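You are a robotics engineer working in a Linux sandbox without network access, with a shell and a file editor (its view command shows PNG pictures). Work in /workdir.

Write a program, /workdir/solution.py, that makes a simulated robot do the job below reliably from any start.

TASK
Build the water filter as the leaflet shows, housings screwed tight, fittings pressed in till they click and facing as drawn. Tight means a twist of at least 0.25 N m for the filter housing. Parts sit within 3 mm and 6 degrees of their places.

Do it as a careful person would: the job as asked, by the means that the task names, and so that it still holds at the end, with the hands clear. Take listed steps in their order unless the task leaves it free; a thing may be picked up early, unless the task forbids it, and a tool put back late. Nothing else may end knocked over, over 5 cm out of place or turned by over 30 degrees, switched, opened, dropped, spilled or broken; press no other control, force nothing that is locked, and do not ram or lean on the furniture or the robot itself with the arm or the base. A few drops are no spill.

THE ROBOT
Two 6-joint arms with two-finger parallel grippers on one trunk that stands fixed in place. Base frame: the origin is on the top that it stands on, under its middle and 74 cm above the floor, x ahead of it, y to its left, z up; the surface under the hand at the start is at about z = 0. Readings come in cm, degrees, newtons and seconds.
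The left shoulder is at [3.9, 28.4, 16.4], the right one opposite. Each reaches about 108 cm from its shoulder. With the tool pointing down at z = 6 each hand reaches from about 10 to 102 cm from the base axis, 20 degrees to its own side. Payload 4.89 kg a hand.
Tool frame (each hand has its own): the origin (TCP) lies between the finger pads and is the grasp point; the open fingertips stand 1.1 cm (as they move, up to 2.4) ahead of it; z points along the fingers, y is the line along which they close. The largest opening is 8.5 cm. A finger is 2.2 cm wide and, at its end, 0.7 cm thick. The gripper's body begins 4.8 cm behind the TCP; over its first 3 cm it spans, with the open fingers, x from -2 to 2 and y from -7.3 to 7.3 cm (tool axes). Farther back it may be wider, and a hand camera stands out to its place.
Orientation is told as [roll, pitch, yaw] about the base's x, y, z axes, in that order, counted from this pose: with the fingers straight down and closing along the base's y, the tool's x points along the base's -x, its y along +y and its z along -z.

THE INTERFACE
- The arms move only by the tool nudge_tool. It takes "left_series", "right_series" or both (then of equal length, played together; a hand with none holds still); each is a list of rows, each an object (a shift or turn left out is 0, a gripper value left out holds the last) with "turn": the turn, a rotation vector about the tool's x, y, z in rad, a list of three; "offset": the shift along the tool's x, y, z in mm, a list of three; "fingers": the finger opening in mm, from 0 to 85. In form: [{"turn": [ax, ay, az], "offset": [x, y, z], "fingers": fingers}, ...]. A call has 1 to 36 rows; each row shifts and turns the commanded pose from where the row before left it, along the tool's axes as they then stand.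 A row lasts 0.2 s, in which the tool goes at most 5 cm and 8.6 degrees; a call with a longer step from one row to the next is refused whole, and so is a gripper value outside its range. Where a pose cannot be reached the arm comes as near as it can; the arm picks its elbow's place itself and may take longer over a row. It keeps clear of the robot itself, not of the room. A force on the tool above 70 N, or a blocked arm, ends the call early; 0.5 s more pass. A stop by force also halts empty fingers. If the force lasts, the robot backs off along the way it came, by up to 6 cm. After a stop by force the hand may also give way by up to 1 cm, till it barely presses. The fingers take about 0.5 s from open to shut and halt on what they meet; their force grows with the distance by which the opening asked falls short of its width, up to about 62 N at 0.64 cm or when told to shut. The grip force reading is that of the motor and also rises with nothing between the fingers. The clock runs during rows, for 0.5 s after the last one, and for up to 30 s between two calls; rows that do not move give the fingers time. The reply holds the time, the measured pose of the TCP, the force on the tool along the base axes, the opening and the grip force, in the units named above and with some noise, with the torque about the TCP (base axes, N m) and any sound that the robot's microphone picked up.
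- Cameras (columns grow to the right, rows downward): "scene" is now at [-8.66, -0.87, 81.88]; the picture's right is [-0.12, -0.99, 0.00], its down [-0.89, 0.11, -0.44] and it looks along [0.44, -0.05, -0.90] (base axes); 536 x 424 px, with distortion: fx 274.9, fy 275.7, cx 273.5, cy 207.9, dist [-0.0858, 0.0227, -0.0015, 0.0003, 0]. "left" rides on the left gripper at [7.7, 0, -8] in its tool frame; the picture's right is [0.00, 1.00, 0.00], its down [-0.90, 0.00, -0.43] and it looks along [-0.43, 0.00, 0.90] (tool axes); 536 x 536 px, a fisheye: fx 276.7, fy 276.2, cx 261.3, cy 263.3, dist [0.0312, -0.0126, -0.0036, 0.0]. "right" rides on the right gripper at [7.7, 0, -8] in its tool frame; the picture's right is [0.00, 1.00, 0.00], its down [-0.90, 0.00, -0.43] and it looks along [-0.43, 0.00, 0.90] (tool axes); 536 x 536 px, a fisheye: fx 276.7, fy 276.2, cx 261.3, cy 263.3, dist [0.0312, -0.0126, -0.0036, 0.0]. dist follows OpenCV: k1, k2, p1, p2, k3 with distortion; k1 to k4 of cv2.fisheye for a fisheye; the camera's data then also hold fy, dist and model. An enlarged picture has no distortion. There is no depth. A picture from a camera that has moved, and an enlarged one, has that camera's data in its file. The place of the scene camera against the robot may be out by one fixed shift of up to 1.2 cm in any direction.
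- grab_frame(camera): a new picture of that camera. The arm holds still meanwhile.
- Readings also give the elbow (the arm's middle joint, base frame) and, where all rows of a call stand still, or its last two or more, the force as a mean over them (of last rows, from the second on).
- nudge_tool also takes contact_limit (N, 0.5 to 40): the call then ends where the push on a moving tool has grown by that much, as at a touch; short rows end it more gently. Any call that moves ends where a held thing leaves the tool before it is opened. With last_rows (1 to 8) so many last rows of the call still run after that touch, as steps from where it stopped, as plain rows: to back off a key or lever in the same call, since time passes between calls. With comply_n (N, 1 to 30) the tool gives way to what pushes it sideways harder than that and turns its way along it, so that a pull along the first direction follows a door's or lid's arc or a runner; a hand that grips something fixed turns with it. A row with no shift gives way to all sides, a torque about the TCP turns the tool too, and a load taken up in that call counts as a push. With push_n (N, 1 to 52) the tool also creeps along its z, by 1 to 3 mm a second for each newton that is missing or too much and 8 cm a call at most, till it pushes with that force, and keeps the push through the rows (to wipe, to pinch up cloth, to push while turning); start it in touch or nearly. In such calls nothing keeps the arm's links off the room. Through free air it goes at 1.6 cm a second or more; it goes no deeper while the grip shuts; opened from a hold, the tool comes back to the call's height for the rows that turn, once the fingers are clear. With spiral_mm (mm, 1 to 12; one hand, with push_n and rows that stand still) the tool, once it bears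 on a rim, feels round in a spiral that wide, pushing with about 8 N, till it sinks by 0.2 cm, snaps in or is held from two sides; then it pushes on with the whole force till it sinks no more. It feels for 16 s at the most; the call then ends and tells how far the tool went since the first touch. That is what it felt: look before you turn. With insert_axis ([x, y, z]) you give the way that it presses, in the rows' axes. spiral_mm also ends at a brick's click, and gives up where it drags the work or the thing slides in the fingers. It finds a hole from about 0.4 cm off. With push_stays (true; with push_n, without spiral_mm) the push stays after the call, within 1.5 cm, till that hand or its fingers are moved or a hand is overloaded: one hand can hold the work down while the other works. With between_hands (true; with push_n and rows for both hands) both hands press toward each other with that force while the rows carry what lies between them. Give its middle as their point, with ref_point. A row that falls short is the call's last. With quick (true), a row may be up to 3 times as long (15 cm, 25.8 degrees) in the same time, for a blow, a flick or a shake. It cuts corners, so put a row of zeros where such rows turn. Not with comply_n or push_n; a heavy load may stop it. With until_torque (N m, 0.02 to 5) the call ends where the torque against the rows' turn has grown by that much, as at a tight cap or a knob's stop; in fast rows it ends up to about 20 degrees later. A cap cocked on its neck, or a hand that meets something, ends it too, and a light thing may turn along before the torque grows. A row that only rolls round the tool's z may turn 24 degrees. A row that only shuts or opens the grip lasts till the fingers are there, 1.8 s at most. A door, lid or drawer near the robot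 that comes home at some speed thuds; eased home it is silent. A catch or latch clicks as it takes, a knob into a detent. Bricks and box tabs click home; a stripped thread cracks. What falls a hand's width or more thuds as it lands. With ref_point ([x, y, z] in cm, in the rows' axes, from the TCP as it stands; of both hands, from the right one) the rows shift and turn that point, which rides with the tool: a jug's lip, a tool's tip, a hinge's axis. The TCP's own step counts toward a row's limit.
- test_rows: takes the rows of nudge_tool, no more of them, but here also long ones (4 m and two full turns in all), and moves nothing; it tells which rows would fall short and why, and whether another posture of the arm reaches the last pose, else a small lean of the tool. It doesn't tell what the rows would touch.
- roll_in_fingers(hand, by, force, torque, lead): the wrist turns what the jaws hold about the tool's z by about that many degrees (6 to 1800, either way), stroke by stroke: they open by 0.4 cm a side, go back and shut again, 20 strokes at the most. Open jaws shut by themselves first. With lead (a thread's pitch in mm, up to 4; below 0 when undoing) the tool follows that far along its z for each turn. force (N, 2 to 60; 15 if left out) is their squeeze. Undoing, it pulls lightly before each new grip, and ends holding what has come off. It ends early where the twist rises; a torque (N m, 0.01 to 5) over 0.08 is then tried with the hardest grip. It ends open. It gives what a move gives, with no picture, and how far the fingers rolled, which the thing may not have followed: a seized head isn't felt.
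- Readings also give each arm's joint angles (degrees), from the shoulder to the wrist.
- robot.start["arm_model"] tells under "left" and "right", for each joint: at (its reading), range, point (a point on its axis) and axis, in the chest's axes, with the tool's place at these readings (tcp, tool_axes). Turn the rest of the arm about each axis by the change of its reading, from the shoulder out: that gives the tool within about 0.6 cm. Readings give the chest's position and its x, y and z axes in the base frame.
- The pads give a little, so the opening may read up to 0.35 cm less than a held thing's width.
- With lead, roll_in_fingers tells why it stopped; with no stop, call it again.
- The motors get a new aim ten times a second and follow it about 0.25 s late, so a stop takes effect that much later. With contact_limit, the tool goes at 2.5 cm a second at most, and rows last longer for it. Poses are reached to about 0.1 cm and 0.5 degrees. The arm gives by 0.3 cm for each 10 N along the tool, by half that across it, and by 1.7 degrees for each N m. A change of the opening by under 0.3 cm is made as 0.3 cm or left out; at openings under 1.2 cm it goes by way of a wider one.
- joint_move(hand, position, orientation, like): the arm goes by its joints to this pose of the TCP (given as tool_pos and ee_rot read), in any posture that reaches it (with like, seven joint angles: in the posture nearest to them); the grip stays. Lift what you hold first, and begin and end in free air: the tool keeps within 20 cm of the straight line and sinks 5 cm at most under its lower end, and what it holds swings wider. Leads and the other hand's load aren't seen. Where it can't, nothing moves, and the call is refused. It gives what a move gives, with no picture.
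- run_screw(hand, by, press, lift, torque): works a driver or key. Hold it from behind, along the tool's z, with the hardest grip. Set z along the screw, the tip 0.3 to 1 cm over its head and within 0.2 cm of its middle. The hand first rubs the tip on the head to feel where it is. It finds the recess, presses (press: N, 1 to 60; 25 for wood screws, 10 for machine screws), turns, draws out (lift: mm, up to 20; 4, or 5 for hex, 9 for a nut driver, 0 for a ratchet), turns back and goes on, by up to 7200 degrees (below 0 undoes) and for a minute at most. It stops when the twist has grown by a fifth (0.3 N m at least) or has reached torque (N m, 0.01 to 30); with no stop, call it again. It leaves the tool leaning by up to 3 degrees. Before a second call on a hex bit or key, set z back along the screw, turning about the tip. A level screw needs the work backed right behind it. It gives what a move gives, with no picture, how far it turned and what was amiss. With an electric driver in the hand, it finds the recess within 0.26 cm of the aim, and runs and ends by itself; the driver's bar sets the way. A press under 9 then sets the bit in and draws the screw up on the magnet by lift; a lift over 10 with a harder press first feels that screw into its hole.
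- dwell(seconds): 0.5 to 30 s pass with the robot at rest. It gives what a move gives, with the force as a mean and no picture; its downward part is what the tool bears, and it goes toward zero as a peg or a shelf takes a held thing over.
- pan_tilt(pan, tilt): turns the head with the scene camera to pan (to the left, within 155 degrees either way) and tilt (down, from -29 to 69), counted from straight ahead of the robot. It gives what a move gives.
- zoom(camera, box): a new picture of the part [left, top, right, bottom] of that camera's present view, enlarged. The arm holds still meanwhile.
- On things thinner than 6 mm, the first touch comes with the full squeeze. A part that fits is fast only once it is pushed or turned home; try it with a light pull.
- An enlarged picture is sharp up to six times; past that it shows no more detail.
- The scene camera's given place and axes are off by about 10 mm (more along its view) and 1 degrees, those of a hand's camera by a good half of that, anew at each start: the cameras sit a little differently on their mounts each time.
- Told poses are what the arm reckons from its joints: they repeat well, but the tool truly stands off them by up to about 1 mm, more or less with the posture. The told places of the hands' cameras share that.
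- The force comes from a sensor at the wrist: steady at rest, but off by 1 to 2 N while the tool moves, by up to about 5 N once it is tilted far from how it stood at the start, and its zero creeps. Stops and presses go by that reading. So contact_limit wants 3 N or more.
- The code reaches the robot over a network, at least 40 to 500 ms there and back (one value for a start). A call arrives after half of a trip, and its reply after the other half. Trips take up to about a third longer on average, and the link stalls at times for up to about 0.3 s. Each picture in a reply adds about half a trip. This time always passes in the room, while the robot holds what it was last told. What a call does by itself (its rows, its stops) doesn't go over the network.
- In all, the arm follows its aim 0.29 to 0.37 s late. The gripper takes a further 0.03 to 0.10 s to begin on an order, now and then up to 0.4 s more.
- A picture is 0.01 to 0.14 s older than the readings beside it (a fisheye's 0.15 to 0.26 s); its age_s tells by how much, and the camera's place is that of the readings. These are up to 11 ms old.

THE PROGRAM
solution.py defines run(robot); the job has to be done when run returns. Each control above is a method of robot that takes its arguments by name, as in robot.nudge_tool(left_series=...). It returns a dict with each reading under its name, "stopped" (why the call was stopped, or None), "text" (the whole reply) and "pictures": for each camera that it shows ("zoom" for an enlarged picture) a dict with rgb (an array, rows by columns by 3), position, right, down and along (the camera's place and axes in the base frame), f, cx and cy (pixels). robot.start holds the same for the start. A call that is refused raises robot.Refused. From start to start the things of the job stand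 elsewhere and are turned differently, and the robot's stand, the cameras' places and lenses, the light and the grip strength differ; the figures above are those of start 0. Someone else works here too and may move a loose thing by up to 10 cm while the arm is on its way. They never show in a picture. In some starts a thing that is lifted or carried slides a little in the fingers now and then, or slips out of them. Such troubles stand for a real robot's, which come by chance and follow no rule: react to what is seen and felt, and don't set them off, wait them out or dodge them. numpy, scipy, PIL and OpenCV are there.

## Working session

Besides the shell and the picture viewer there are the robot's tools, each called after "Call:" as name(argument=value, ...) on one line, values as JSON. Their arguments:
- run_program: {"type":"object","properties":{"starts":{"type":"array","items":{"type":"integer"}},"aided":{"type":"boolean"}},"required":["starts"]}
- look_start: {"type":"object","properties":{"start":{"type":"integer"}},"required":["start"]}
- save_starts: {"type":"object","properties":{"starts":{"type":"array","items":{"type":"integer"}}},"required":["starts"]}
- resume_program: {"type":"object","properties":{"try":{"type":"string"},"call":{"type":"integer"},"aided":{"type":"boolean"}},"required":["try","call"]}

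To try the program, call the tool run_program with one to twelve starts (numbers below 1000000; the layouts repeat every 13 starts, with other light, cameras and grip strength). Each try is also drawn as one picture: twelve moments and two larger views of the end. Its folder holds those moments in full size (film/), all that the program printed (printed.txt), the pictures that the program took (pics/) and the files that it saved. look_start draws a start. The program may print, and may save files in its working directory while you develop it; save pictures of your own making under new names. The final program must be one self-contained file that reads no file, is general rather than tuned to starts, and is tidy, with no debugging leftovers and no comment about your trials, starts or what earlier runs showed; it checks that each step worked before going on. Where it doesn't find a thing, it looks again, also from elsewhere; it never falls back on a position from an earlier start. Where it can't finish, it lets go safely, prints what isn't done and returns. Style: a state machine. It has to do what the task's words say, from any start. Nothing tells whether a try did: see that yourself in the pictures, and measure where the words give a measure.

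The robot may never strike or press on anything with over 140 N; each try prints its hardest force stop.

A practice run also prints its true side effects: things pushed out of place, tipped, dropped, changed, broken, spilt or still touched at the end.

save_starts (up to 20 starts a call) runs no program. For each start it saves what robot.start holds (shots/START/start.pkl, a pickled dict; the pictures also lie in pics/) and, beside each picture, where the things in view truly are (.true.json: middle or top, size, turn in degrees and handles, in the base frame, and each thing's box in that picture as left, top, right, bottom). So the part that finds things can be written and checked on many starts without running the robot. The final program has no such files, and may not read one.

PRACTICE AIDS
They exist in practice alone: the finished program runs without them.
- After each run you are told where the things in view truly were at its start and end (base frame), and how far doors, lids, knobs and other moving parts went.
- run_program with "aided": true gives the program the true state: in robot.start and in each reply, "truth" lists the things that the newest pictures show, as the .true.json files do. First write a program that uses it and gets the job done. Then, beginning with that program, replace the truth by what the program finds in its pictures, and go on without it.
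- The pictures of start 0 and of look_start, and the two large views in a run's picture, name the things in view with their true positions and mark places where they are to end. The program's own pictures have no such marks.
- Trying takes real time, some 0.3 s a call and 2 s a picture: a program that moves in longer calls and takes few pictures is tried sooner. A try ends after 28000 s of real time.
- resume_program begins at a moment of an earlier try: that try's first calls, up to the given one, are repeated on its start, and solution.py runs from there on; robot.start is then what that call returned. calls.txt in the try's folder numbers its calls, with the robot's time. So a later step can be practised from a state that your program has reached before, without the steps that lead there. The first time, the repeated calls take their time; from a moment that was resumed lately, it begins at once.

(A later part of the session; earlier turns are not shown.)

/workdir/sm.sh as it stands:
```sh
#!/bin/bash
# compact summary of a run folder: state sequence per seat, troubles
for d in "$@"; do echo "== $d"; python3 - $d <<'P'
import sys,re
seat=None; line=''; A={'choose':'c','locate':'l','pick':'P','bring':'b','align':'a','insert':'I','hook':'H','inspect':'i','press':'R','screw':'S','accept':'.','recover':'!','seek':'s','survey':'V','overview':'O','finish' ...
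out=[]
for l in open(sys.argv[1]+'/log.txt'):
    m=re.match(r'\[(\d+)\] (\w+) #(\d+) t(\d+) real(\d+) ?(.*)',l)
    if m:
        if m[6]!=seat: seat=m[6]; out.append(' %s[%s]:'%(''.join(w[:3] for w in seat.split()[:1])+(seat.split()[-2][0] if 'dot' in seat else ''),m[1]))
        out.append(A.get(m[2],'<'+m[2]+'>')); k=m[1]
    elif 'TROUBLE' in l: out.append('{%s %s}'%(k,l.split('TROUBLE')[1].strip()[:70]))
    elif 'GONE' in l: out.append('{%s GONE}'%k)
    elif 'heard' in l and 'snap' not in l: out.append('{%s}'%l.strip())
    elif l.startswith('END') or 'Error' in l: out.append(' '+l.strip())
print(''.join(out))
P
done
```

```bash
cd /workdir; ls runs | tail -3; ./sm.sh runs/047_start* | sed -E 's/ [a-z]{3,4}\[[0-9]+\]:(sc|c|OVsc)l(PbaIrcl)*Pb(<touch>)?a(HriRi|Iri|Iuri|IriS)\.//g' | cut -c1-700; grep -h "touch slid" runs/047_start*/log.txt
```

```text
047_start139
047_start140
047_start142
== runs/047_start130
 plub[85]:sclP{89 the part is no longer where it was}!sclssclPbaIuri. col[219]:sclPbaIriRi. [245]:F END todo 0 troubles 1 t2049 real3485
== runs/047_start131
 [247]:F END todo 0 troubles 0 t1719 real3251
== runs/047_start132
 greg[62]:sclPbaIriRi. [214]:F END todo 0 troubles 0 t1494 real2914
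== runs/047_start133
 whiw[40]:sclP{44 the part has slipped out}!ssclPbaIri. spo[213]:sclPb<touch>aI{221 the part does not go into its seat}!b<touch>aIuri. [231]:F END todo 0 troubles 2 t1622 real3158
== runs/047_start134
 gasw[0]:OVsclPb{heard thud #70}{6 the move ended early: stopped in row 5 (left hand): the held thing lef}!ssclPbaHriRi. gasb[22]:sclPb{27 the move ended early: stopped in row 2 (left hand): the held thing lef}!ssclPbaHriRi. [235]:F END todo 0 troubles 2 t1786 real3262
== runs/047_start135
 [226]:F END todo 0 troubles 0 t1760 real3226
== runs/047_start136
 gasg[27]:sclPb{32 the move ended early: stopped in row 7 (right hand): the held thing le}!ssclPbaHriRi. plug[105]:sclssclPbaIuri. spo[225]:sclPb<touch>aI{233 the part does not go into its seat}!b<touch>aIuri. [243]:F END todo 0 troubles 2 t2062 real3655
== runs/047_start137
 gau[152]:sclPb{157 the move ended early: stopped in row 5 (right hand): the held thing le}!ssclPbaIrclPbaIuri. elb[179]:sclPb{heard thud, thud #826}{184 the move ended early: stopped in row 25 (right hand): the held thing l}!ssclPbaIrclssclPbaIrclPbaIuri. col[229]:sclPbaIriRi. [255]:F END todo 0 troubles 2 t1809 real3286
== runs/047_start138
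 gasb[14]:sclPb{heard thud #122}{19 the move ended early: stopped in row 7 (left hand): the held thing lef}!ssclP{26 the fingers did not shut on the part as planned}!sclPbaHriRi. plub[99]:sclP{103 the part has slipped out}!ssclPbaIuri. [268]:F END todo 0 troubles 3 t2313 real3825
== runs/047_start139
 [219]:F END todo 0 troubles 0 t1617 real3007
== runs/047_start140
 elb[171]:sclPbaIrclPbaIrclPbaIuriRi. [235]:F END todo 0 troubles 0 t1695 real3171
== runs/047_start142
 [233]:F END todo 0 troubles 0 t1593 real3058
      touch slid [ 0.01 -0.   -0.13] 
      touch slid [-0.07 -0.   -0.15] 
      touch slid [-0.02  0.   -0.04] 
      touch slid [-0.05 -0.    0.14] 
      touch slid [-0.05 -0.    0.17] 
      touch slid [ 0.   -0.   -0.22] 
      touch slid [0.05 0.02 1.53] 
      touch slid [-0.02  0.    0.3 ] 
      touch slid [-0.02  0.    0.25] 
      touch slid [ 0.11 -0.    0.  ] 
      touch slid [-0.07 -0.   -0.04] 
      touch slid [-0.06 -0.   -0.09] 
      touch slid [ 0.01 -0.   -0.09] 
      touch slid [-0.06  0.    0.02] 
```

```bash
cd /workdir; grep -n "above 70\|force on the tool\|N (" runs/047_start138/detail.txt | grep -v "changed by" | cut -c1-260 | head
```

```text
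208:   #153 nudge l n1  f0.0 -> [33.79, 29.58, 4.32] [0.0, 15.0, 7.8] w0.00 g49 F[-0.3, 1.0, 0.3] M[-0.09, -0.05, 0.02] stopped in row 1 (left hand): the force on the tool passed its limit at 81 N (the readings are from after the stop); the commanded pose is n
```

```bash
cd /workdir && ls && cat build.sh && wc -l src/* && cat sm.sh
```

```text
__pycache__
build.sh
cache
cal11.pkl
cal12.npy
cal12.pkl
dbg.py
e1.py
e2.py
ed.py
exp
f1.py
m7.py
m7b.py
m7c.py
m7d.py
m7e.py
m7f.py
m7g.py
m7h.py
m7i.py
meas1.py
meas2.py
mk.sh
mont.py
ov.py
pics
pv.py
rect.py
resume.txt
runs
selfc.py
shots
show.sh
sm.sh
solution.py
src
start0
sv.py
t1.py
t10.py
t11.py
t12.py
t13.py
t14.py
t15.py
t16.py
t17.py
t18.py
t2.py
t20.py
t21.py
t22.py
t23.py
t24.py
t25.py
t26.py
t27.py
t28.py
t3.py
t30.py
t31.py
t32.py
t33.py
t34.py
t35.py
t36.py
t37.py
t38.py
t39.py
t4.py
t40.py
t41.py
t42.py
t43.py
t44.py
t45.py
t46.py
t47.py
t48.py
t49.py
t5.py
t50.py
t51.py
t52.py
t53.py
t54.py
t55.py
t56.py
t57.py
t58.py
t59.py
t6.py
t60.py
t61.py
t62.py
t63.py
t7.py
t8.py
t9.py
tt.py
v
#!/bin/bash
cd /workdir; cat src/*.py "$@" > solution.py; python3 -m py_compile solution.py
    14 src/00_head.py
   260 src/10_geometry.py
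    58 src/20_parts.py
   365 src/30_vision.py
   191 src/35_finding.py
   274 src/40_arm.py
   214 src/50_motion.py
   316 src/60_plan.py
   609 src/70_builder.py
  2301 total
#!/bin/bash
# compact summary of a run folder: state sequence per seat, troubles
for d in "$@"; do echo "== $d"; python3 - $d <<'P'
import sys,re
seat=None; line=''; A={'choose':'c','locate':'l','pick':'P','bring':'b','align':'a','insert':'I','hook':'H','inspect':'i','press':'R','screw':'S','accept':'.','recover':'!','seek':'s','survey':'V','overview':'O','finish':'F','sight':'','push':'u','release':'r'}
out=[]
for l in open(sys.argv[1]+'/log.txt'):
    m=re.match(r'\[(\d+)\] (\w+) #(\d+) t(\d+) real(\d+) ?(.*)',l)
    if m:
        if m[6]!=seat: seat=m[6]; out.append(' %s[%s]:'%(''.join(w[:3] for w in seat.split()[:1])+(seat.split()[-2][0] if 'dot' in seat else ''),m[1]))
        out.append(A.get(m[2],'<'+m[2]+'>')); k=m[1]
    elif 'TROUBLE' in l: out.append('{%s %s}'%(k,l.split('TROUBLE')[1].strip()[:70]))
    elif 'GONE' in l: out.append('{%s GONE}'%k)
    elif 'heard' in l and 'snap' not in l: out.append('{%s}'%l.strip())
    elif l.startswith('END') or 'Error' in l: out.append(' '+l.strip())
print(''.join(out))
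P
done
```

```bash
cd /workdir && cat src/00_head* src/10_geometry* src/20_parts*
```

```text
"""Builds the water filter of the leaflet.

Lengths are in cm, angles in degrees, forces in N. A pose is a 4 x 4 matrix in the robot's base
frame. Every part has its own frame: z points up as it sits in the finished filter, and the origin
is at its foot.
"""
import contextlib
import functools
import itertools

import cv2
import numpy as np
from scipy.spatial.transform import Rotation

# ------------------------------------------------------------------------------------- geometry

X, Y, Z = np.eye(3)


def unit(v):
    v = np.asarray(v, float)
    return v / np.sqrt((v * v).sum(axis=-1, keepdims=True) + 1e-18)


def cross(a, b):
    a, b = np.asarray(a), np.asarray(b)
    return (a * b.take((1, 2, 0), -1) - b * a.take((1, 2, 0), -1)).take((1, 2, 0), -1)


def turn(axis, degrees):
    return cv2.Rodrigues(unit(axis) * np.radians(degrees))[0]


def turn_vector(R):
    """The rotation vector of R, in degrees."""
    return np.degrees(Rotation.from_matrix(R).as_rotvec())


def turn_between(A, B):
    """By how many degrees two poses are turned against each other."""
    return np.degrees(np.arccos(np.clip((np.sum(A[:3, :3] * B[:3, :3]) - 1) / 2, -1, 1)))


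def angle(a, b):
    return np.degrees(np.arccos(np.clip(unit(a) @ unit(b), -1, 1)))


def angle_about(axis, a, b):
    """The turn about a unit axis that takes a to b."""
    return np.degrees(np.arctan2(cross(a, b) @ axis, a @ b - (a @ axis) * (b @ axis)))


def swing(a, b):
    """The smallest rotation that takes direction a to direction b."""
    axis = cross(a, b)
    return turn(axis if np.linalg.norm(axis) > 1e-9 else across(a), angle(a, b))


def across(a):
    return unit(cross(a, X if abs(unit(a)[0]) < 0.7 else Y))


def wrap(degrees):
    return (degrees + 180) % 360 - 180


def tilt(T):
    """How far a pose's z leans from straight up; also for a stack of poses."""
    return np.degrees(np.arccos(np.clip(T[..., 2, 2], -1, 1)))


def pose(position=(0, 0, 0), R=None):
    T = np.eye(4)
    T[:3, 3] = position
    if R is not None:
        T[:3, :3] = R
    return T


def flat_pose(x, y, yaw, z=0.0):
    return pose((x, y, z), turn(Z, yaw))


def inverse(T):
    return pose(-T[:3, :3].T @ T[:3, 3], T[:3, :3].T)


def carry(T, points):
    return np.asarray(points, float) @ T[:3, :3].T + T[:3, 3]


def shifted(T, shift):
    return pose(T[:3, 3] + shift, T[:3, :3])


def pivoted(T, R, point):
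    return pose(point + R @ (T[:3, 3] - point), R @ T[:3, :3])


def twisted(T, twist, point):
    """T shifted by twist[:3] and turned about the point by twist[3:] (radians)."""
    return shifted(pivoted(T, cv2.Rodrigues(np.array(twist[3:]))[0], point), twist[:3])


def raised(T, height):
    return shifted(T, Z * height)


def backed(T, distance):
    """T drawn back along its own z."""
    return shifted(T, -distance * T[:3, 2])


def ring(centre, axis, radius):
    return np.array([centre + radius * turn(axis, a) @ across(axis) for a in range(0, 360, 30)])


def tube(start, end, radius, end_radius=None, bore=0.0, edges=True):
    """A cylinder, cone or pipe. Without edges only its sides show as lines in a picture."""
    return np.r_[start, end, radius, radius if end_radius is None else end_radius, bore, edges]


def lathe(profile, at=(0, 0, 0), axis=Z, bore=0.0):
    """The tubes of a turned body, from its (height, radius) corners."""
    at, axis = np.array(at, float), np.array(axis, float)
    return [tube(at + axis * z0, at + axis * z1, r0, r1, bore)
            for (z0, r0), (z1, r1) in zip(profile, profile[1:]) if z1 > z0]


def box(low, high):
    return np.r_[np.minimum(low, high), np.maximum(low, high)]


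class Shape:
    """A rigid body made of tubes and boxes, with printed circles (centre, normal, radius) and lines.

    If some of it is clear, `opaque` is the shape of the rest."""

    def __init__(self, tubes=(), boxes=(), circles=(), lines=(), box_edges=False, step=0.25, opaque=None):
        tubes, self.opaque = np.reshape(tubes, (-1, 10)), opaque or self
        self.boxes = np.reshape(boxes, (-1, 6))
        self.start, self.axis = tubes[:, :3], unit(tubes[:, 3:6] - tubes[:, :3])
        self.length = np.linalg.norm(tubes[:, 3:6] - tubes[:, :3], axis=1)
        self.radii, self.bore, self.step = tubes[:, 6:8], tubes[:, 8], step
        self.circles, self.lines = list(circles), list(lines)
        for row, axis in zip(tubes[tubes[:, 9] > 0], self.axis[tubes[:, 9] > 0]):
            self.circles += [(centre, axis, r) for centre, outer in ((row[:3], row[6]), (row[3:6], row[7]))
                             for r in (outer, row[8]) if r > 0]
        if box_edges:
            for low_high in self.boxes:
                corners = np.array(list(itertools.product(*low_high.reshape(2, 3).T)))
                self.lines += [(corners[i], corners[i | bit]) for i in range(8) for bit in (1, 2, 4)
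                               if not i & bit]
        reach = self.radii.max(axis=1)[:, None] * np.sqrt(np.clip(1 - self.axis ** 2, 0, 1))
        hull = np.vstack([end + side * reach for end in (tubes[:, :3], tubes[:, 3:6]) for side in (-1, 1)]
                         + [self.boxes.reshape(-1, 3), np.reshape(self.lines, (-1, 3))])
        self.centre, self.extent = (hull.min(axis=0) + hull.max(axis=0)) / 2, np.ptp(hull, axis=0) / 2
        self.size = np.linalg.norm(self.extent)
        self._creases = self._skin = self._core = None

    def creases(self):
        """Points on the fixed lines of the shape, and the lines' directions there."""
        if self._creases is None:
            found = [np.zeros((0, 6))]
            for centre, axis, radius in self.circles:
                a = np.linspace(0, 2 * np.pi, max(14, int(6.3 * radius / self.step)), endpoint=False)[:, None]
                out = np.cos(a) * across(axis) + np.sin(a) * cross(axis, across(axis))
                found.append(np.c_[centre + radius * out, cross(axis, out)])
            for a, b in np.reshape(self.lines, (-1, 2, 3)):
                n = max(2, int(np.linalg.norm(b - a) / self.step))
                found.append(np.c_[a + (np.arange(n)[:, None] + 0.5) / n * (b - a), np.tile(unit(b - a), (n, 1))])
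            found = np.vstack(found)
            self._creases = found[np.sort(np.unique(found[:, :3].round(3) + 0.0, axis=0, return_index=True)[1])]
        return self._creases

    def contour(self, eye):
        """The points of all lines that may show from the eye, and the lines' directions."""
        sight, length, r0, r1 = eye - self.start, self.length[:, None], self.radii[:, :1], self.radii[:, 1:]
        height = (sight * self.axis).sum(axis=1, keepdims=True)
        out = sight - height * self.axis
        cos = (r0 + (r1 - r0) * height / length) / np.maximum(np.linalg.norm(out, axis=1, keepdims=True), 1e-6)
        counts = np.round(self.length / self.step).astype(int) * (np.abs(cos[:, 0]) < 0.98)
        owner = np.repeat(np.arange(len(counts)), counts)
        part = (np.arange(len(owner)) - (np.cumsum(counts) - counts)[owner] + 0.5) / counts[owner]
        front, aside = cos * unit(out), np.sqrt(np.maximum(1 - cos * cos, 0)) * cross(self.axis, unit(out))
        found = [self.creases()]
        for rim in (front - aside, front + aside):
            line = self.axis * length + (r1 - r0) * rim
            found.append(np.hstack([(self.start + r0 * rim)[owner] + part[:, None] * line[owner], unit(line)[owner]]))
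        found = np.vstack(found)
        return found[:, :3], found[:, 3:]

    def first_hit(self, eye, points, slim=0.0):
        """Where the rays from the eye first meet the shape: 1 is at the point, inf is nowhere."""
        ray = (points - eye).T.copy()
        hit = np.full(len(points), np.inf)
        if len(self.start):
            sight, bore = eye - self.start, self.bore[:, None]
            height, climb = (sight * self.axis).sum(axis=1, keepdims=True), self.axis @ ray + 1e-9
            a = np.maximum((ray * ray).sum(axis=0) - climb ** 2, 1e-9)
            middle = (climb * height - sight @ ray) / a
            miss = (sight * sight).sum(axis=1, keepdims=True) - height ** 2 - a * middle ** 2
            outer = np.sqrt(np.maximum((self.radii.min(axis=1, keepdims=True) - slim) ** 2 - miss, 0) / a)
            inner = np.sqrt(np.maximum(((bore + slim) * (bore > 0)) ** 2 - miss, 0) / a)
            t0, t1 = (slim - height) / climb, (self.length[:, None] - slim - height) / climb
            enter = np.maximum(middle - outer, np.minimum(t0, t1))
            leave = np.minimum(middle + outer, np.maximum(t0, t1))
            enter = np.where(np.abs(enter - middle) < inner, middle + inner, enter)
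            hit = np.where((enter < leave) & (enter > 0), enter, np.inf).min(axis=0)
        if len(self.boxes):
            ray += 1e-9
            t0, t1 = (self.boxes[:, :3] + slim - eye)[..., None] / ray, (self.boxes[:, 3:] - slim - eye)[..., None] / ray
            enter, leave = np.minimum(t0, t1).max(axis=1), np.maximum(t0, t1).min(axis=1)
            hit = np.minimum(hit, np.where((enter < leave) & (enter > 0), enter, np.inf).min(axis=0))
        return hit

    def distance(self, points, filled=False):
        """The signed distance of points from the shape; filled takes its pipes as solid."""
        best, points = np.full(len(points), np.inf), points.T.copy()
        if len(self.start):
            length, bore, r0, r1 = self.length[:, None], self.bore[:, None], self.radii[:, :1], self.radii[:, 1:]
            height = self.axis @ points - (self.start * self.axis).sum(axis=1, keepdims=True)
            square = (points * points).sum(axis=0) - 2 * self.start @ points + (self.start ** 2).sum(axis=1, keepdims=True)
            off = np.sqrt(np.maximum(square - height ** 2, 0))
            radius = r0 + (r1 - r0) * np.clip(height / length, 0, 1)
            side = np.maximum(off - radius, np.where((bore > 0) & (not filled), bore, -np.inf) - off)
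            end = np.abs(height - length / 2) - length / 2
            best = (np.sqrt(np.maximum(side, 0) ** 2 + np.maximum(end, 0) ** 2)
                    + np.minimum(np.maximum(side, end), 0)).min(axis=0)
        for low_high in self.boxes[..., None]:
            out = np.maximum(low_high[:3] - points, points - low_high[3:])
            best = np.minimum(best, np.linalg.norm(np.maximum(out, 0), axis=0) + np.minimum(out.max(axis=0), 0))
        return best

    def skin(self):
        """Points spread over the outside of the tubes, as balls of no size."""
        if self._skin is None:
            found = []
            for start, axis, length, (r0, r1) in zip(self.start, self.axis, self.length, self.radii):
                a = np.linspace(0, 2 * np.pi, max(8, int(9 * max(r0, r1))), endpoint=False)[:, None]
                out = np.cos(a) * across(axis) + np.sin(a) * cross(axis, across(axis))
                found += [start + axis * length * part + (r0 + (r1 - r0) * part) * out
                          for part in np.linspace(0, 1, 2 + int(length / 1.2))]
            self._skin = np.pad(np.unique(np.vstack(found).round(3) + 0.0, axis=0), ((0, 0), (0, 1)))
        return self._skin

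    def core(self):
        """Two dozen points spread through the bulk of the shape."""
        if self._core is None:
            points = self.centre + self.extent * np.random.default_rng(0).uniform(-1, 1, (3000, 3))
            depth = -self.distance(points)
            self._core = points[depth > 0.4 * depth.max()][:24]
        return self._core


def gaps(balls, bodies, cap=4.0, table=True):
    """How far each ball (x, y, z, radius) keeps from the table and from the bodies (shape, pose)."""
    centres, radii = balls.reshape(-1, 4).T[:3].copy(), balls[..., 3].ravel()
    best = np.minimum(centres[2] - radii if table else np.full(len(radii), cap), cap)
    for shape, T in bodies:
        local = T[:3, :3].T @ (centres - T[:3, 3:])
        near = np.flatnonzero((np.abs(local - shape.centre[:, None]) - shape.extent[:, None]).max(axis=0) - radii < best)
        if len(near):
            best[near] = np.minimum(best[near], shape.distance(local[:, near].T) - radii[near])
    return best.reshape(balls.shape[:-1])


def posed(balls, poses):
    """The balls at each of the poses."""
    poses = np.reshape(poses, (-1, 4, 4))
    centres = balls[:, :3] @ poses[:, :3, :3].transpose(0, 2, 1) + poses[:, None, :3, 3]
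    return np.concatenate([centres, np.broadcast_to(balls[:, 3:], centres.shape[:2] + (1,))], axis=2)


# ---------------------------------------------------------------------------------------- parts

SLAB_TOP, BOSS_TOP, SOCKET_TOP, BOARD_TOP, RAIL_TOP = 3.2, 5.0, 4.6, 1.0, 1.8
STAGES = {'white': -8.5, 'black': 0.0, 'green': 8.5}
PORTS = {'elbow': (-14.3, -2.4), 'gauge': (-14.3, 2.4), 'knob': (14.3, -2.7), 'spout': (14.3, 2.0)}


def base_shape():
    tubes, circles = [], []
    for x in STAGES.values():
        tubes += lathe([(SLAB_TOP, 2.2), (BOSS_TOP, 2.2)], (x, 0, 0), bore=1.825)
        tubes += lathe([(SLAB_TOP, 0.625), (4.53, 0.625), (4.65, 0.505)], (x, 0, 0))
        circles.append((np.array([x, -3.7, 3.25]), Z, 0.714))
    for port, outer, bore in (('elbow', 1.0, 0.575), ('gauge', 0.85, 0.425), ('spout', 1.1, 0.675)):
        tubes += lathe([(SLAB_TOP, outer), (SOCKET_TOP - 0.08, outer)], PORTS[port] + (0,), bore=bore)
        tubes.append(tube(PORTS[port] + (SOCKET_TOP - 0.08,), PORTS[port] + (SOCKET_TOP,), outer))
    tubes += lathe([(SLAB_TOP, 0.9), (3.84, 0.9), (3.84, 0.4), (4.95, 0.4), (5.05, 0.3)], PORTS['knob'] + (0,))
    return Shape(tubes, [box((-17, -4.8, 0), (17, 4.8, SLAB_TOP))], circles)


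def board_shape(holders, rail_middle, rail_gap, rail_length):
    x, y = rail_middle
    rails = [box((x + side * rail_gap - 0.28, y - rail_length, BOARD_TOP),
                 (x + side * rail_gap + 0.28, y + rail_length, RAIL_TOP)) for side in (-1, 1)]
    return Shape([tube((x, y, BOARD_TOP), (x, y, top), r, bore=bore) for x, y, top, r, bore in holders],
                 [box((-12, -12, 0), (12, 12, BOARD_TOP))] + rails, box_edges=True, step=0.4)


def spout_shape():
    bend = np.radians(np.arange(0, 181, 18))
    way = [(0, 0, 4.9)] + [(3 - 3 * np.cos(a), 0, 13.08 + 3 * np.sin(a)) for a in bend] + [(6, 0, 11.75)]
    return Shape(lathe([(0, 0.55), (0.1, 0.64), (1.2, 0.64), (1.2, 0.99), (4.25, 0.99), (4.9, 0.47)])
                 + [tube(a, b, 0.47, edges=False) for a, b in zip(way, way[1:])], circles=[(np.array(way[-1]), Z, 0.47)])


BASE = base_shape()
BOARD = Shape(boxes=[box((-12, -12, 0), (12, 12, BOARD_TOP))], box_edges=True, step=0.5)
LEAFLET = Shape(boxes=[box((0, -21.25, 0), (0.3, 21.25, 30.1))], box_edges=True, step=0.6)
BOARDS = {'left': board_shape([(-0.2, y, 2.0, 1.0, 0.65) for y in (-7.8, 0, 7.8)], (-7.8, 0), 1.5, 11.1),
          'right': board_shape([(-7.8, 6, 2.6, 0.95, 0.575), (-7.8, 0, 2.6, 0.78, 0.425), (-0.5, 6.8, 4.2, 1.4, 1.05)],
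                               (-7.8, -7.4), 0.95, 2.4)}
GASKET = Shape(lathe([(0, 2.68), (0.5, 2.68)], bore=2.25), step=0.2)
CARTRIDGE = Shape(lathe([(0, 1.65), (8.5, 1.65)], bore=0.675), step=0.2)
PLUG = Shape(lathe([(0, 0.52), (0.1, 0.62), (0.8, 0.62), (0.8, 1.49), (1.1, 1.49), (1.1, 0.79), (2.2, 0.79), (2.3, 0.69)]),
             step=0.12)
HOUSING_NUT = lathe([(0, 2.65), (1.8, 2.65)], bore=2.27)
HOUSING = Shape(HOUSING_NUT + [tube(1.8 * Z, 9.45 * Z, 2.57, edges=False), tube(9.45 * Z, 10 * Z, 2.57, 2.22)],
                opaque=Shape(HOUSING_NUT))
ELBOW = Shape(lathe([(0, 0.47), (0.08, 0.55), (1.2, 0.55), (1.2, 1.0), (3.9, 1.0), (4.2, 0.7)])
              + [tube((0.7, 0, 3.03), (2.8, 0, 3.03), 0.79, edges=False), tube((2.8, 0, 3.03), (3.08, 0, 3.03), 0.6)],
              circles=[(np.array([2.8, 0, 3.03]), X, 0.79)], step=0.15)
GAUGE = Shape(lathe([(0, 0.38), (1.2, 0.38)]) + [tube((0, 0, 1.2), (0, 0, 2.4), 0.66, edges=False),
                                                 tube((-0.85, 0, 4.2), (0.85, 0, 4.2), 1.89)], step=0.15)
KNOB = Shape(lathe([(0, 1.22), (1.85, 1.22), (2.0, 1.1)]), circles=[(np.zeros(3), Z, 0.45)], step=0.13)
COLLAR = Shape(lathe([(0, 1.65), (0.95, 1.65)], bore=1.14), step=0.15)
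SPOUT = spout_shape()
```

```bash
cd /workdir && cat src/70_builder.py | sed -n 1,330p
```

```text
# ---------------------------------------------------------------------------- the state machine

PATIENCE, HEAVIEST = 16, 9
HOVER, HOOK_TILT = 0.45, 5
SQUEEZES = {CARTRIDGE: 0.55, HOUSING: 0.75}
PRESSES = {shape: Grasp(pose(Z * (2 * shape.centre[2] + fingertip(opening)), DOWN), opening) for shape, opening in (
    (GASKET, 4.8), (CARTRIDGE, 0), (PLUG, 0), (GAUGE, 0), (ELBOW, 0), (KNOB, 0), (COLLAR, 2.35))}
SCREW_HEIGHT, FREE_TURNING, TIGHT = 13.3, 900, 0.5
LANDMARKS = {  # shape, paint, a rough pose, how far off it may stand, its yaws, tolerance, width of the picture
    'base': (BASE, 'any', flat_pose(32, 0, 0), (19, 25), range(0, 180, 4), 0.5, 66),
    'left': (BOARD, 'wood', flat_pose(38, 30, 0), (17, 20), range(-44, 46, 4), 0.6, 66),
    'right': (BOARD, 'wood', flat_pose(38, -30, 0), (17, 20), range(-44, 46, 4), 0.6, 66),
    'leaflet': (LEAFLET, 'any', pose((60, 0, 0), turn(Y, 30)), (17, 38), range(-30, 31, 3), 0.75, 90)}


class Builder:
    """Builds the filter. Each state is a method that does one step and returns the next state."""

    def __init__(self, robot):
        self.link, self.world = Link(robot), World()
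        self.hands = left, right = [Hand(self.link, side, self.world) for side in ('left', 'right')]
        left.other, right.other = right, left
        self.hand, self.todo, self.attempts = left, assembly(), 0
        self.thing, self.move, self.frame = None, None, None
        self.places, self.flaws, self.second_chance = [], [], False

    def run(self):
        state = self.overview
        while state:
            try:
                state = state()
            except Trouble as trouble:
                print(f'{self.seat.name}: {trouble}')
                state = self.recover

    # ---- helpers

    @property
    def seat(self):
        return self.todo[0]

    def count_attempt(self):
        """Counts one more attempt at the present seat, and tells whether that is one too many."""
        self.attempts += 1
        return self.attempts > PATIENCE

    def use(self, hand):
        hand.other.park()
        self.hand = hand
        return hand

    def use_nearest(self, point):
        return self.use(self.hands[int(point[1] < 0)])

    def seek_near(self, *points):
        """Starts a search that begins at the points and goes on over the whole table."""
        known = [T[:3, 3] + 3 * X for T in (*self.world.boards.values(), self.world.base)]
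        everywhere = known + list(grid((22, -54), (48, 54), 26))
        if points:
            everywhere.sort(key=lambda place: np.linalg.norm(place - points[0]))
        self.places = [point * (1, 1, 0) for point in points] + everywhere
        return self.seek

    def lose(self, *things):
        self.world.things = [thing for thing in self.world.things if thing not in things]
        self.thing = None
        return self.seek_near(*(thing.centre for thing in things))

    def review(self, views):
        """The loose things that should show in the views, but don't."""
        gone = []
        for thing in self.world.loose():
            others = self.world.bodies(thing)
            in_view = [view for view in views if agreement(*thing.body, [view], others)[1] > 0.65
                       and view.inside(view.project(carry(thing.T, thing.kind.shape.core()))).all()]
            if thing is not self.thing and len(in_view) > 1:
                seen = thing.kind.refine(thing.T, in_view, others)
                if seen.score > thing.score:
                    thing.T, thing.score = seen.T, seen.score
                elif seen.score < min(FOUND - 0.08, thing.score - 0.2):
                    gone.append(thing)
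        return gone

    def fit_base(self, views):
        """How well the views show the base about where it was, and its pose there."""
        others = [thing.body for thing in self.world.things]
        seeds = self.world.base, fit(BASE, self.world.base, views, [0.5, 0.25], (0.8, 0.8, 0, 0, 0, 3), others)
        return max((refit(BASE, T, views, (0.3, 0.3, 0, 0, 0, 1), others) for T in seeds), key=lambda pair: pair[0])

    def follow_base(self, views):
        """Takes the base's pose from the views. Tells whether it is still about where it was."""
        score, T = self.fit_base(views)
        if score > FOUND:
            self.world.move_base(T)
        return score > FOUND

    def base_is_gone(self):
        """Tells whether a wide picture shows a fair part of the base's place, but not the base."""
        view = self.hand.picture(carry(self.world.base, np.r_[self.seat.T[:2, 3], SLAB_TOP]), 30)
        visible = agreement(BASE, self.world.base, [view], [thing.body for thing in self.world.things])[1]
        return visible > 0.12 and self.fit_base([view])[0] < FOUND

    def find_base(self):
        """Finds the base anew after it has been moved."""
        views = self.hand.look(self.world.base[:3, 3], 46, 56, 2)
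        self.world.move_base(spot(BASE, self.world.base, views, 13, range(-45, 46, 3), 0.4, count=8)[1])
        if not self.follow_base(views):
            raise Trouble('the base is not in sight')

    def plan(self):
        """The next move for the chosen part: by good grasps while they get it on, else by poor ones too, else to tip it over."""
        move = len(self.thing.stays) < 2 and Planner(self.hands, self.thing, [self.seat]).first_move(11)
        for goals in ([self.seat], topplings(self.world, self.thing)):
            move = move or Planner(self.hands, self.thing, goals, askew_grasps(self.world, self.thing)).first_move(12)
        return move

    def measure_grip(self, view):
        """Finds how the load sits in the fingers. It may have slid or turned between the pads."""
        hand, kind = self.hand, self.thing.kind
        if not hand.has_load():
            raise Trouble('the part has slipped out')
        skew = np.degrees(0.05 / kind.shape.size) + 3 * (self.move.grasp not in Grasp.all_of(kind))

        def reading(turned, x, z):
            T = hand.T @ shifted(pivoted(hand.firm_grip, turn(Y, turned), 1.5 * Z), (x, 0, z))
            T = fit(kind.shape, T, [view], [0.15, 0.08, 0.05, 0.03], (0.2, 0.08, 0.2, skew, 5, skew), (), kind.tint, hand.T[:3, :3])
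            return kind.likeness(T, [view], ()) - 0.007 * abs(turned), inverse(hand.T) @ T

        score, grip = reading(0, 0, 0)
        if score < 0.72:
            guesses = itertools.product((-12, 0, 12), (-0.5, 0, 0.5), np.linspace(-0.3, 1.8, 5))
            slid = max(itertools.starmap(reading, guesses), key=lambda pair: pair[0])
            if slid[0] > max(score + 0.18, FOUND):
                score, grip = slid
                hand.firm_grip = grip
        if score > 0.35:
            hand.grip, self.thing.T = grip, hand.T @ grip

    def check_grip(self):
        self.measure_grip(self.hand.picture(carry(self.hand.T @ self.hand.grip, self.thing.kind.shape.centre),
                                            2.2 * self.thing.kind.shape.size + 2))

    def tool_at(self, height):
        """The tool's pose that holds the load at that height over its target."""
        return raised(self.frame @ self.move.target, height) @ inverse(self.hand.grip)

    def offset(self):
        """Where the load is, counted from its target."""
        return (self.hand.T @ self.hand.grip - self.frame @ self.move.target)[:3, 3]

    def height(self):
        return self.offset()[2]

    def yaw_error(self, T):
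        """How far the part at T is turned from the way it has to face in its seat."""
        return 0.0 if self.seat.kind.is_round else angle_about(Z, (self.world.base @ self.seat.T)[:3, 0], T[:3, 0])

    def hover(self, level):
        """Lowers the load to just above that height over its target, and centres it by pictures that show both."""
        hand, seat, things = self.hand, self.move.seat, self.world.things
        if hand.feel(self.tool_at(level + HOVER), 6) > 0.3:
            raise Trouble('the part met something on its way down')
        mouth = (self.frame @ self.move.target)[:3, 3] + Z * level
        below = [thing for thing in things if thing.seat and seat.fit == 'push' and np.linalg.norm(thing.centre - mouth) < 5]
        shape, T = below[0].body if below else (BASE if seat is self.seat else BOARDS.get(seat.support), self.frame)
        for _ in range(3 if shape else 0):
            view = hand.picture(mouth + Z, 15 if self.thing.kind.shape.size > 4 else 12)
            self.measure_grip(view)
            others = [thing.body for thing in things if thing not in below]
            seen = refit(shape, T, [view], (0.3, 0.3, 0.02 if below else 0.15, 0.3, 0.3, 1), others)[1]
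            self.frame, T = seen @ inverse(T) @ self.frame, seen
            off = np.linalg.norm((self.tool_at(level + HOVER) - hand.T)[:3, 3])
            hand.settle(self.tool_at(level + HOVER), hand.grip[:3, 3])
            if off < 0.2:
                break

    def set_down(self):
        """Lowers the load onto a roomy place of the table, just as it is held, and lets it go."""
        hand = self.hand
        for place in roomy_places(self.world, hand.held):
            if hand.travel(shifted(hand.T, (place - carry(hand.T @ hand.grip, hand.held.kind.shape.centre)) * (1, 1, 0))):
                break
        hand.feel(raised(hand.aim, -hand.aim[2, 3]), 5)
        hand.held.T = hand.T @ hand.grip
        hand.let_go(LET_GO, 5)

    # ---- states: getting to know the table

    def overview(self):
        """Finds the base, the boards and the leaflet roughly, with the scene camera."""
        if self.attempts:
            self.link.call('pan_tilt', pan=(0, 12, -12)[self.attempts % 3], tilt=(55, 64)[self.attempts % 2])
        picture = self.link.call('grab_frame', camera='scene')['pictures']['scene']
        camera, robot, found = Camera('scene', picture), self.hands[0].pieces() + self.hands[1].pieces(), {}
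        for name, (shape, paint, rough, span, yaws, tolerance, width) in LANDMARKS.items():
            part = camera.box_around(told_pose(picture), carry(rough, shape.centre), width)
            view = View(camera, self.link.call('zoom', camera='scene', box=part)['pictures']['zoom'], told_pose(picture), robot)
            score, found[name] = spot(shape, rough, [view], np.array(span), yaws, tolerance, paint, 6)
            if score < 0.25:
                raise Trouble(f'the scene camera does not show the {name} {"board" if shape is BOARD else "clearly"}')
        self.world.base, self.world.leaflet, self.world.boards = found.pop('base'), found.pop('leaflet'), found
        return self.survey

    def survey(self):
        """Calibrates the hands' cameras on the base, and finds the parts."""
        world, zones = self.world, []
        world.set_room(UNSEEN)
        rough_base, rough_boards = world.base, dict(world.boards)
        for hand in self.hands:
            hand.fingers(5)
            hand.park()
        for hand in self.hands:
            middle = world.base[:3, 3] + 3 * Z
            views = self.use(hand).look(middle, 42, 40, 3, rolling=0.15)
            pads = hand.picture(carry(hand.T, 0.5 * Z), 10)
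            pads.robot_pieces = []
            world.base, quality = calibrate(hand.camera, world.base, views, pads, pad_marks(hand.width), hand.T)
            if quality < 0.6:
                raise Trouble(f'the {hand.side} camera could not be calibrated')
            board = pose(rough_boards[hand.side][:3, 3])
            zones += [(views, middle, 18), (hand.look(board[:3, 3] + (3, 0, 2), 46, 44, 3), board[:3, 3] + 3 * X, 21)]
            quality, world.boards[hand.side] = spot(BOARDS[hand.side], board, zones[-1][0], 12, range(-30, 31, 3), 0.45, count=8)
            if quality < 0.45:
                raise Trouble(f'the {hand.side} board does not show clearly')
        world.leaflet = shifted(world.leaflet, world.base[:3, 3] - rough_base[:3, 3])
        world.set_room()
        world.things = detect(world.missing(), world, [zones[0], zones[1], zones[3]])
        return self.seek_near()

    def seek(self):
        """Looks at one place after another for the parts whose place is not known."""
        world = self.world
        if not world.missing() or not self.places:
            return self.choose
        place = self.places.pop(0)
        try:
            views = self.use_nearest(place).look(place + 2 * Z, 44, 44, 3)
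        except Trouble:
            return self.seek
        gone = self.review(views)
        world.things = [thing for thing in world.things if thing not in gone]
        for any_way in (False, True):
            world.things += detect(world.missing(), world, [(views, place, 20)], any_way)
        return self.seek

    # ---- states: fetching a part

    def sight(self):
        """Looks closely at the next seat, since the work so far may have shifted the base."""
        mouth = self.world.base @ pose(np.r_[self.seat.T[:2, 3], SLAB_TOP + 0.5])
        if not self.follow_base(self.hand.look(mouth[:3, 3], 27, 22, 2, subject=(COLLAR, mouth, self.world.bodies()))):
            self.find_base()
        return self.seek

    def choose(self):
        """Picks the part that is easiest to bring to the next seat."""
        if self.count_attempt():
            return self.finish
        things, dearest = self.world.loose(self.seat.kind), np.inf
        if not things:
            return self.seek_near()
        self.thing = things[0]
        for thing in things if len(things) > 1 else ():
            move = Planner(self.hands, thing, [self.seat]).first_move(dearest)
            if move:
                self.thing, dearest = thing, move.cost
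        return self.locate

    def locate(self):
        """Looks closely at the chosen part and at its neighbours."""
        thing, size, faces = self.thing, self.thing.kind.shape.size, self.thing.kind.faces
        views = self.use_nearest(thing.centre).look(
            thing.centre, max(25, 3.5 * size), 2 * size + 12, 3 if faces or tilt(thing.T) > 15 else 2,
            subject=(*thing.body, self.world.bodies(thing)), along=thing.T[:3, :3] @ faces[0][1] if faces else 0 * Z)
        found = []
        for any_way in (False, True):
            if not any(seen.score > FOUND + 0.15 for seen in found):
                found += detect({thing.kind: 1}, self.world, [(views, thing.centre, 2)], any_way, thing)
        if not found:
            return self.lose(thing)
        seen = max(found, key=lambda seen: seen.score)
        thing.T, thing.score = seen.T, seen.score
        gone = self.review(views)
        return self.lose(*gone) if gone else self.pick

    def pick(self):
        """Takes the part and lifts it, unless it is in its seat and only wants a turn or another push."""
        thing, kind = self.thing, self.thing.kind
        move = self.move = self.plan()
        if not move or (len(thing.failed) > 2 and not thing.seat):
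            return self.shove
        hand, grasp, others = self.use(move.hand), move.grasp, self.world.bodies(thing)
        thing.failed.append(move.source @ grasp.G)
        hand.fingers(move.opening)
        hand.go(backed(move.source @ grasp.G, grasp.approach))
        view = hand.picture(thing.centre, 2.2 * kind.shape.size + 3)
        source = fit(kind.shape, move.source, [view], [0.25, 0.12, 0.06, 0.03], (0.3, 0.3, 0.02, 0.5, 0.5, 2), others, kind.tint)
        if kind.likeness(source, [view], others) < 0.4 - 0.1 * (len(thing.failed) - 1):
            raise Trouble('the part is no longer where it was')
        hand.settle(backed(source @ grasp.G, grasp.approach))
        if hand.feel(source @ grasp.G, 6) > 0.25:
            raise Trouble('the hand met something on its way to the part')
        hand.settle(source @ grasp.G)
        grip = inverse(hand.T) @ source
        hand.fingers(grasp.width - SQUEEZES.get(kind.shape, WIDEST))
        if not -0.35 < hand.width - grasp.width < 0.35:
            raise Trouble('the fingers did not shut on the part as planned')
        hand.held, hand.held_width = thing, hand.width
        hand.grip = hand.firm_grip = shifted(grip, -Y * (grip - inverse(grasp.G))[1, 3])
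        if thing.seat:
            move.seat, move.target, self.frame, thing.pushes = self.seat, self.seat.T, self.world.base, thing.pushes + 1
            return self.swivel
        hand.straight(raised(hand.aim, LIFT), 1.0, rest=1)
        if -hand.reading('force')[2] > HEAVIEST:
            hand.straight(raised(hand.aim, -LIFT), 1.0)
            hand.let_go(LET_GO, grasp.approach)
            raise Trouble('the part is stuck fast')
        self.check_grip()
        thing.failed, thing.pushes, thing.pressed, self.second_chance = [], 0, False, True
        return self.bring

    def shove(self):
        """Pushes a loose part that can't be taken as it lies a little way into the open."""
        self.thing.failed = self.thing.failed[1:]
        for hand, start, shift in itertools.islice(shoves(self.hands, self.thing), 0 if self.thing.seat else 10):
            self.use(hand).fingers(0)
            if hand.travel(backed(start, 4)):
                if hand.feel(start, 5) < 0.5:
                    hand.feel(shifted(start, shift), 10, 0.2)
                hand.let_go(0, 4)
```

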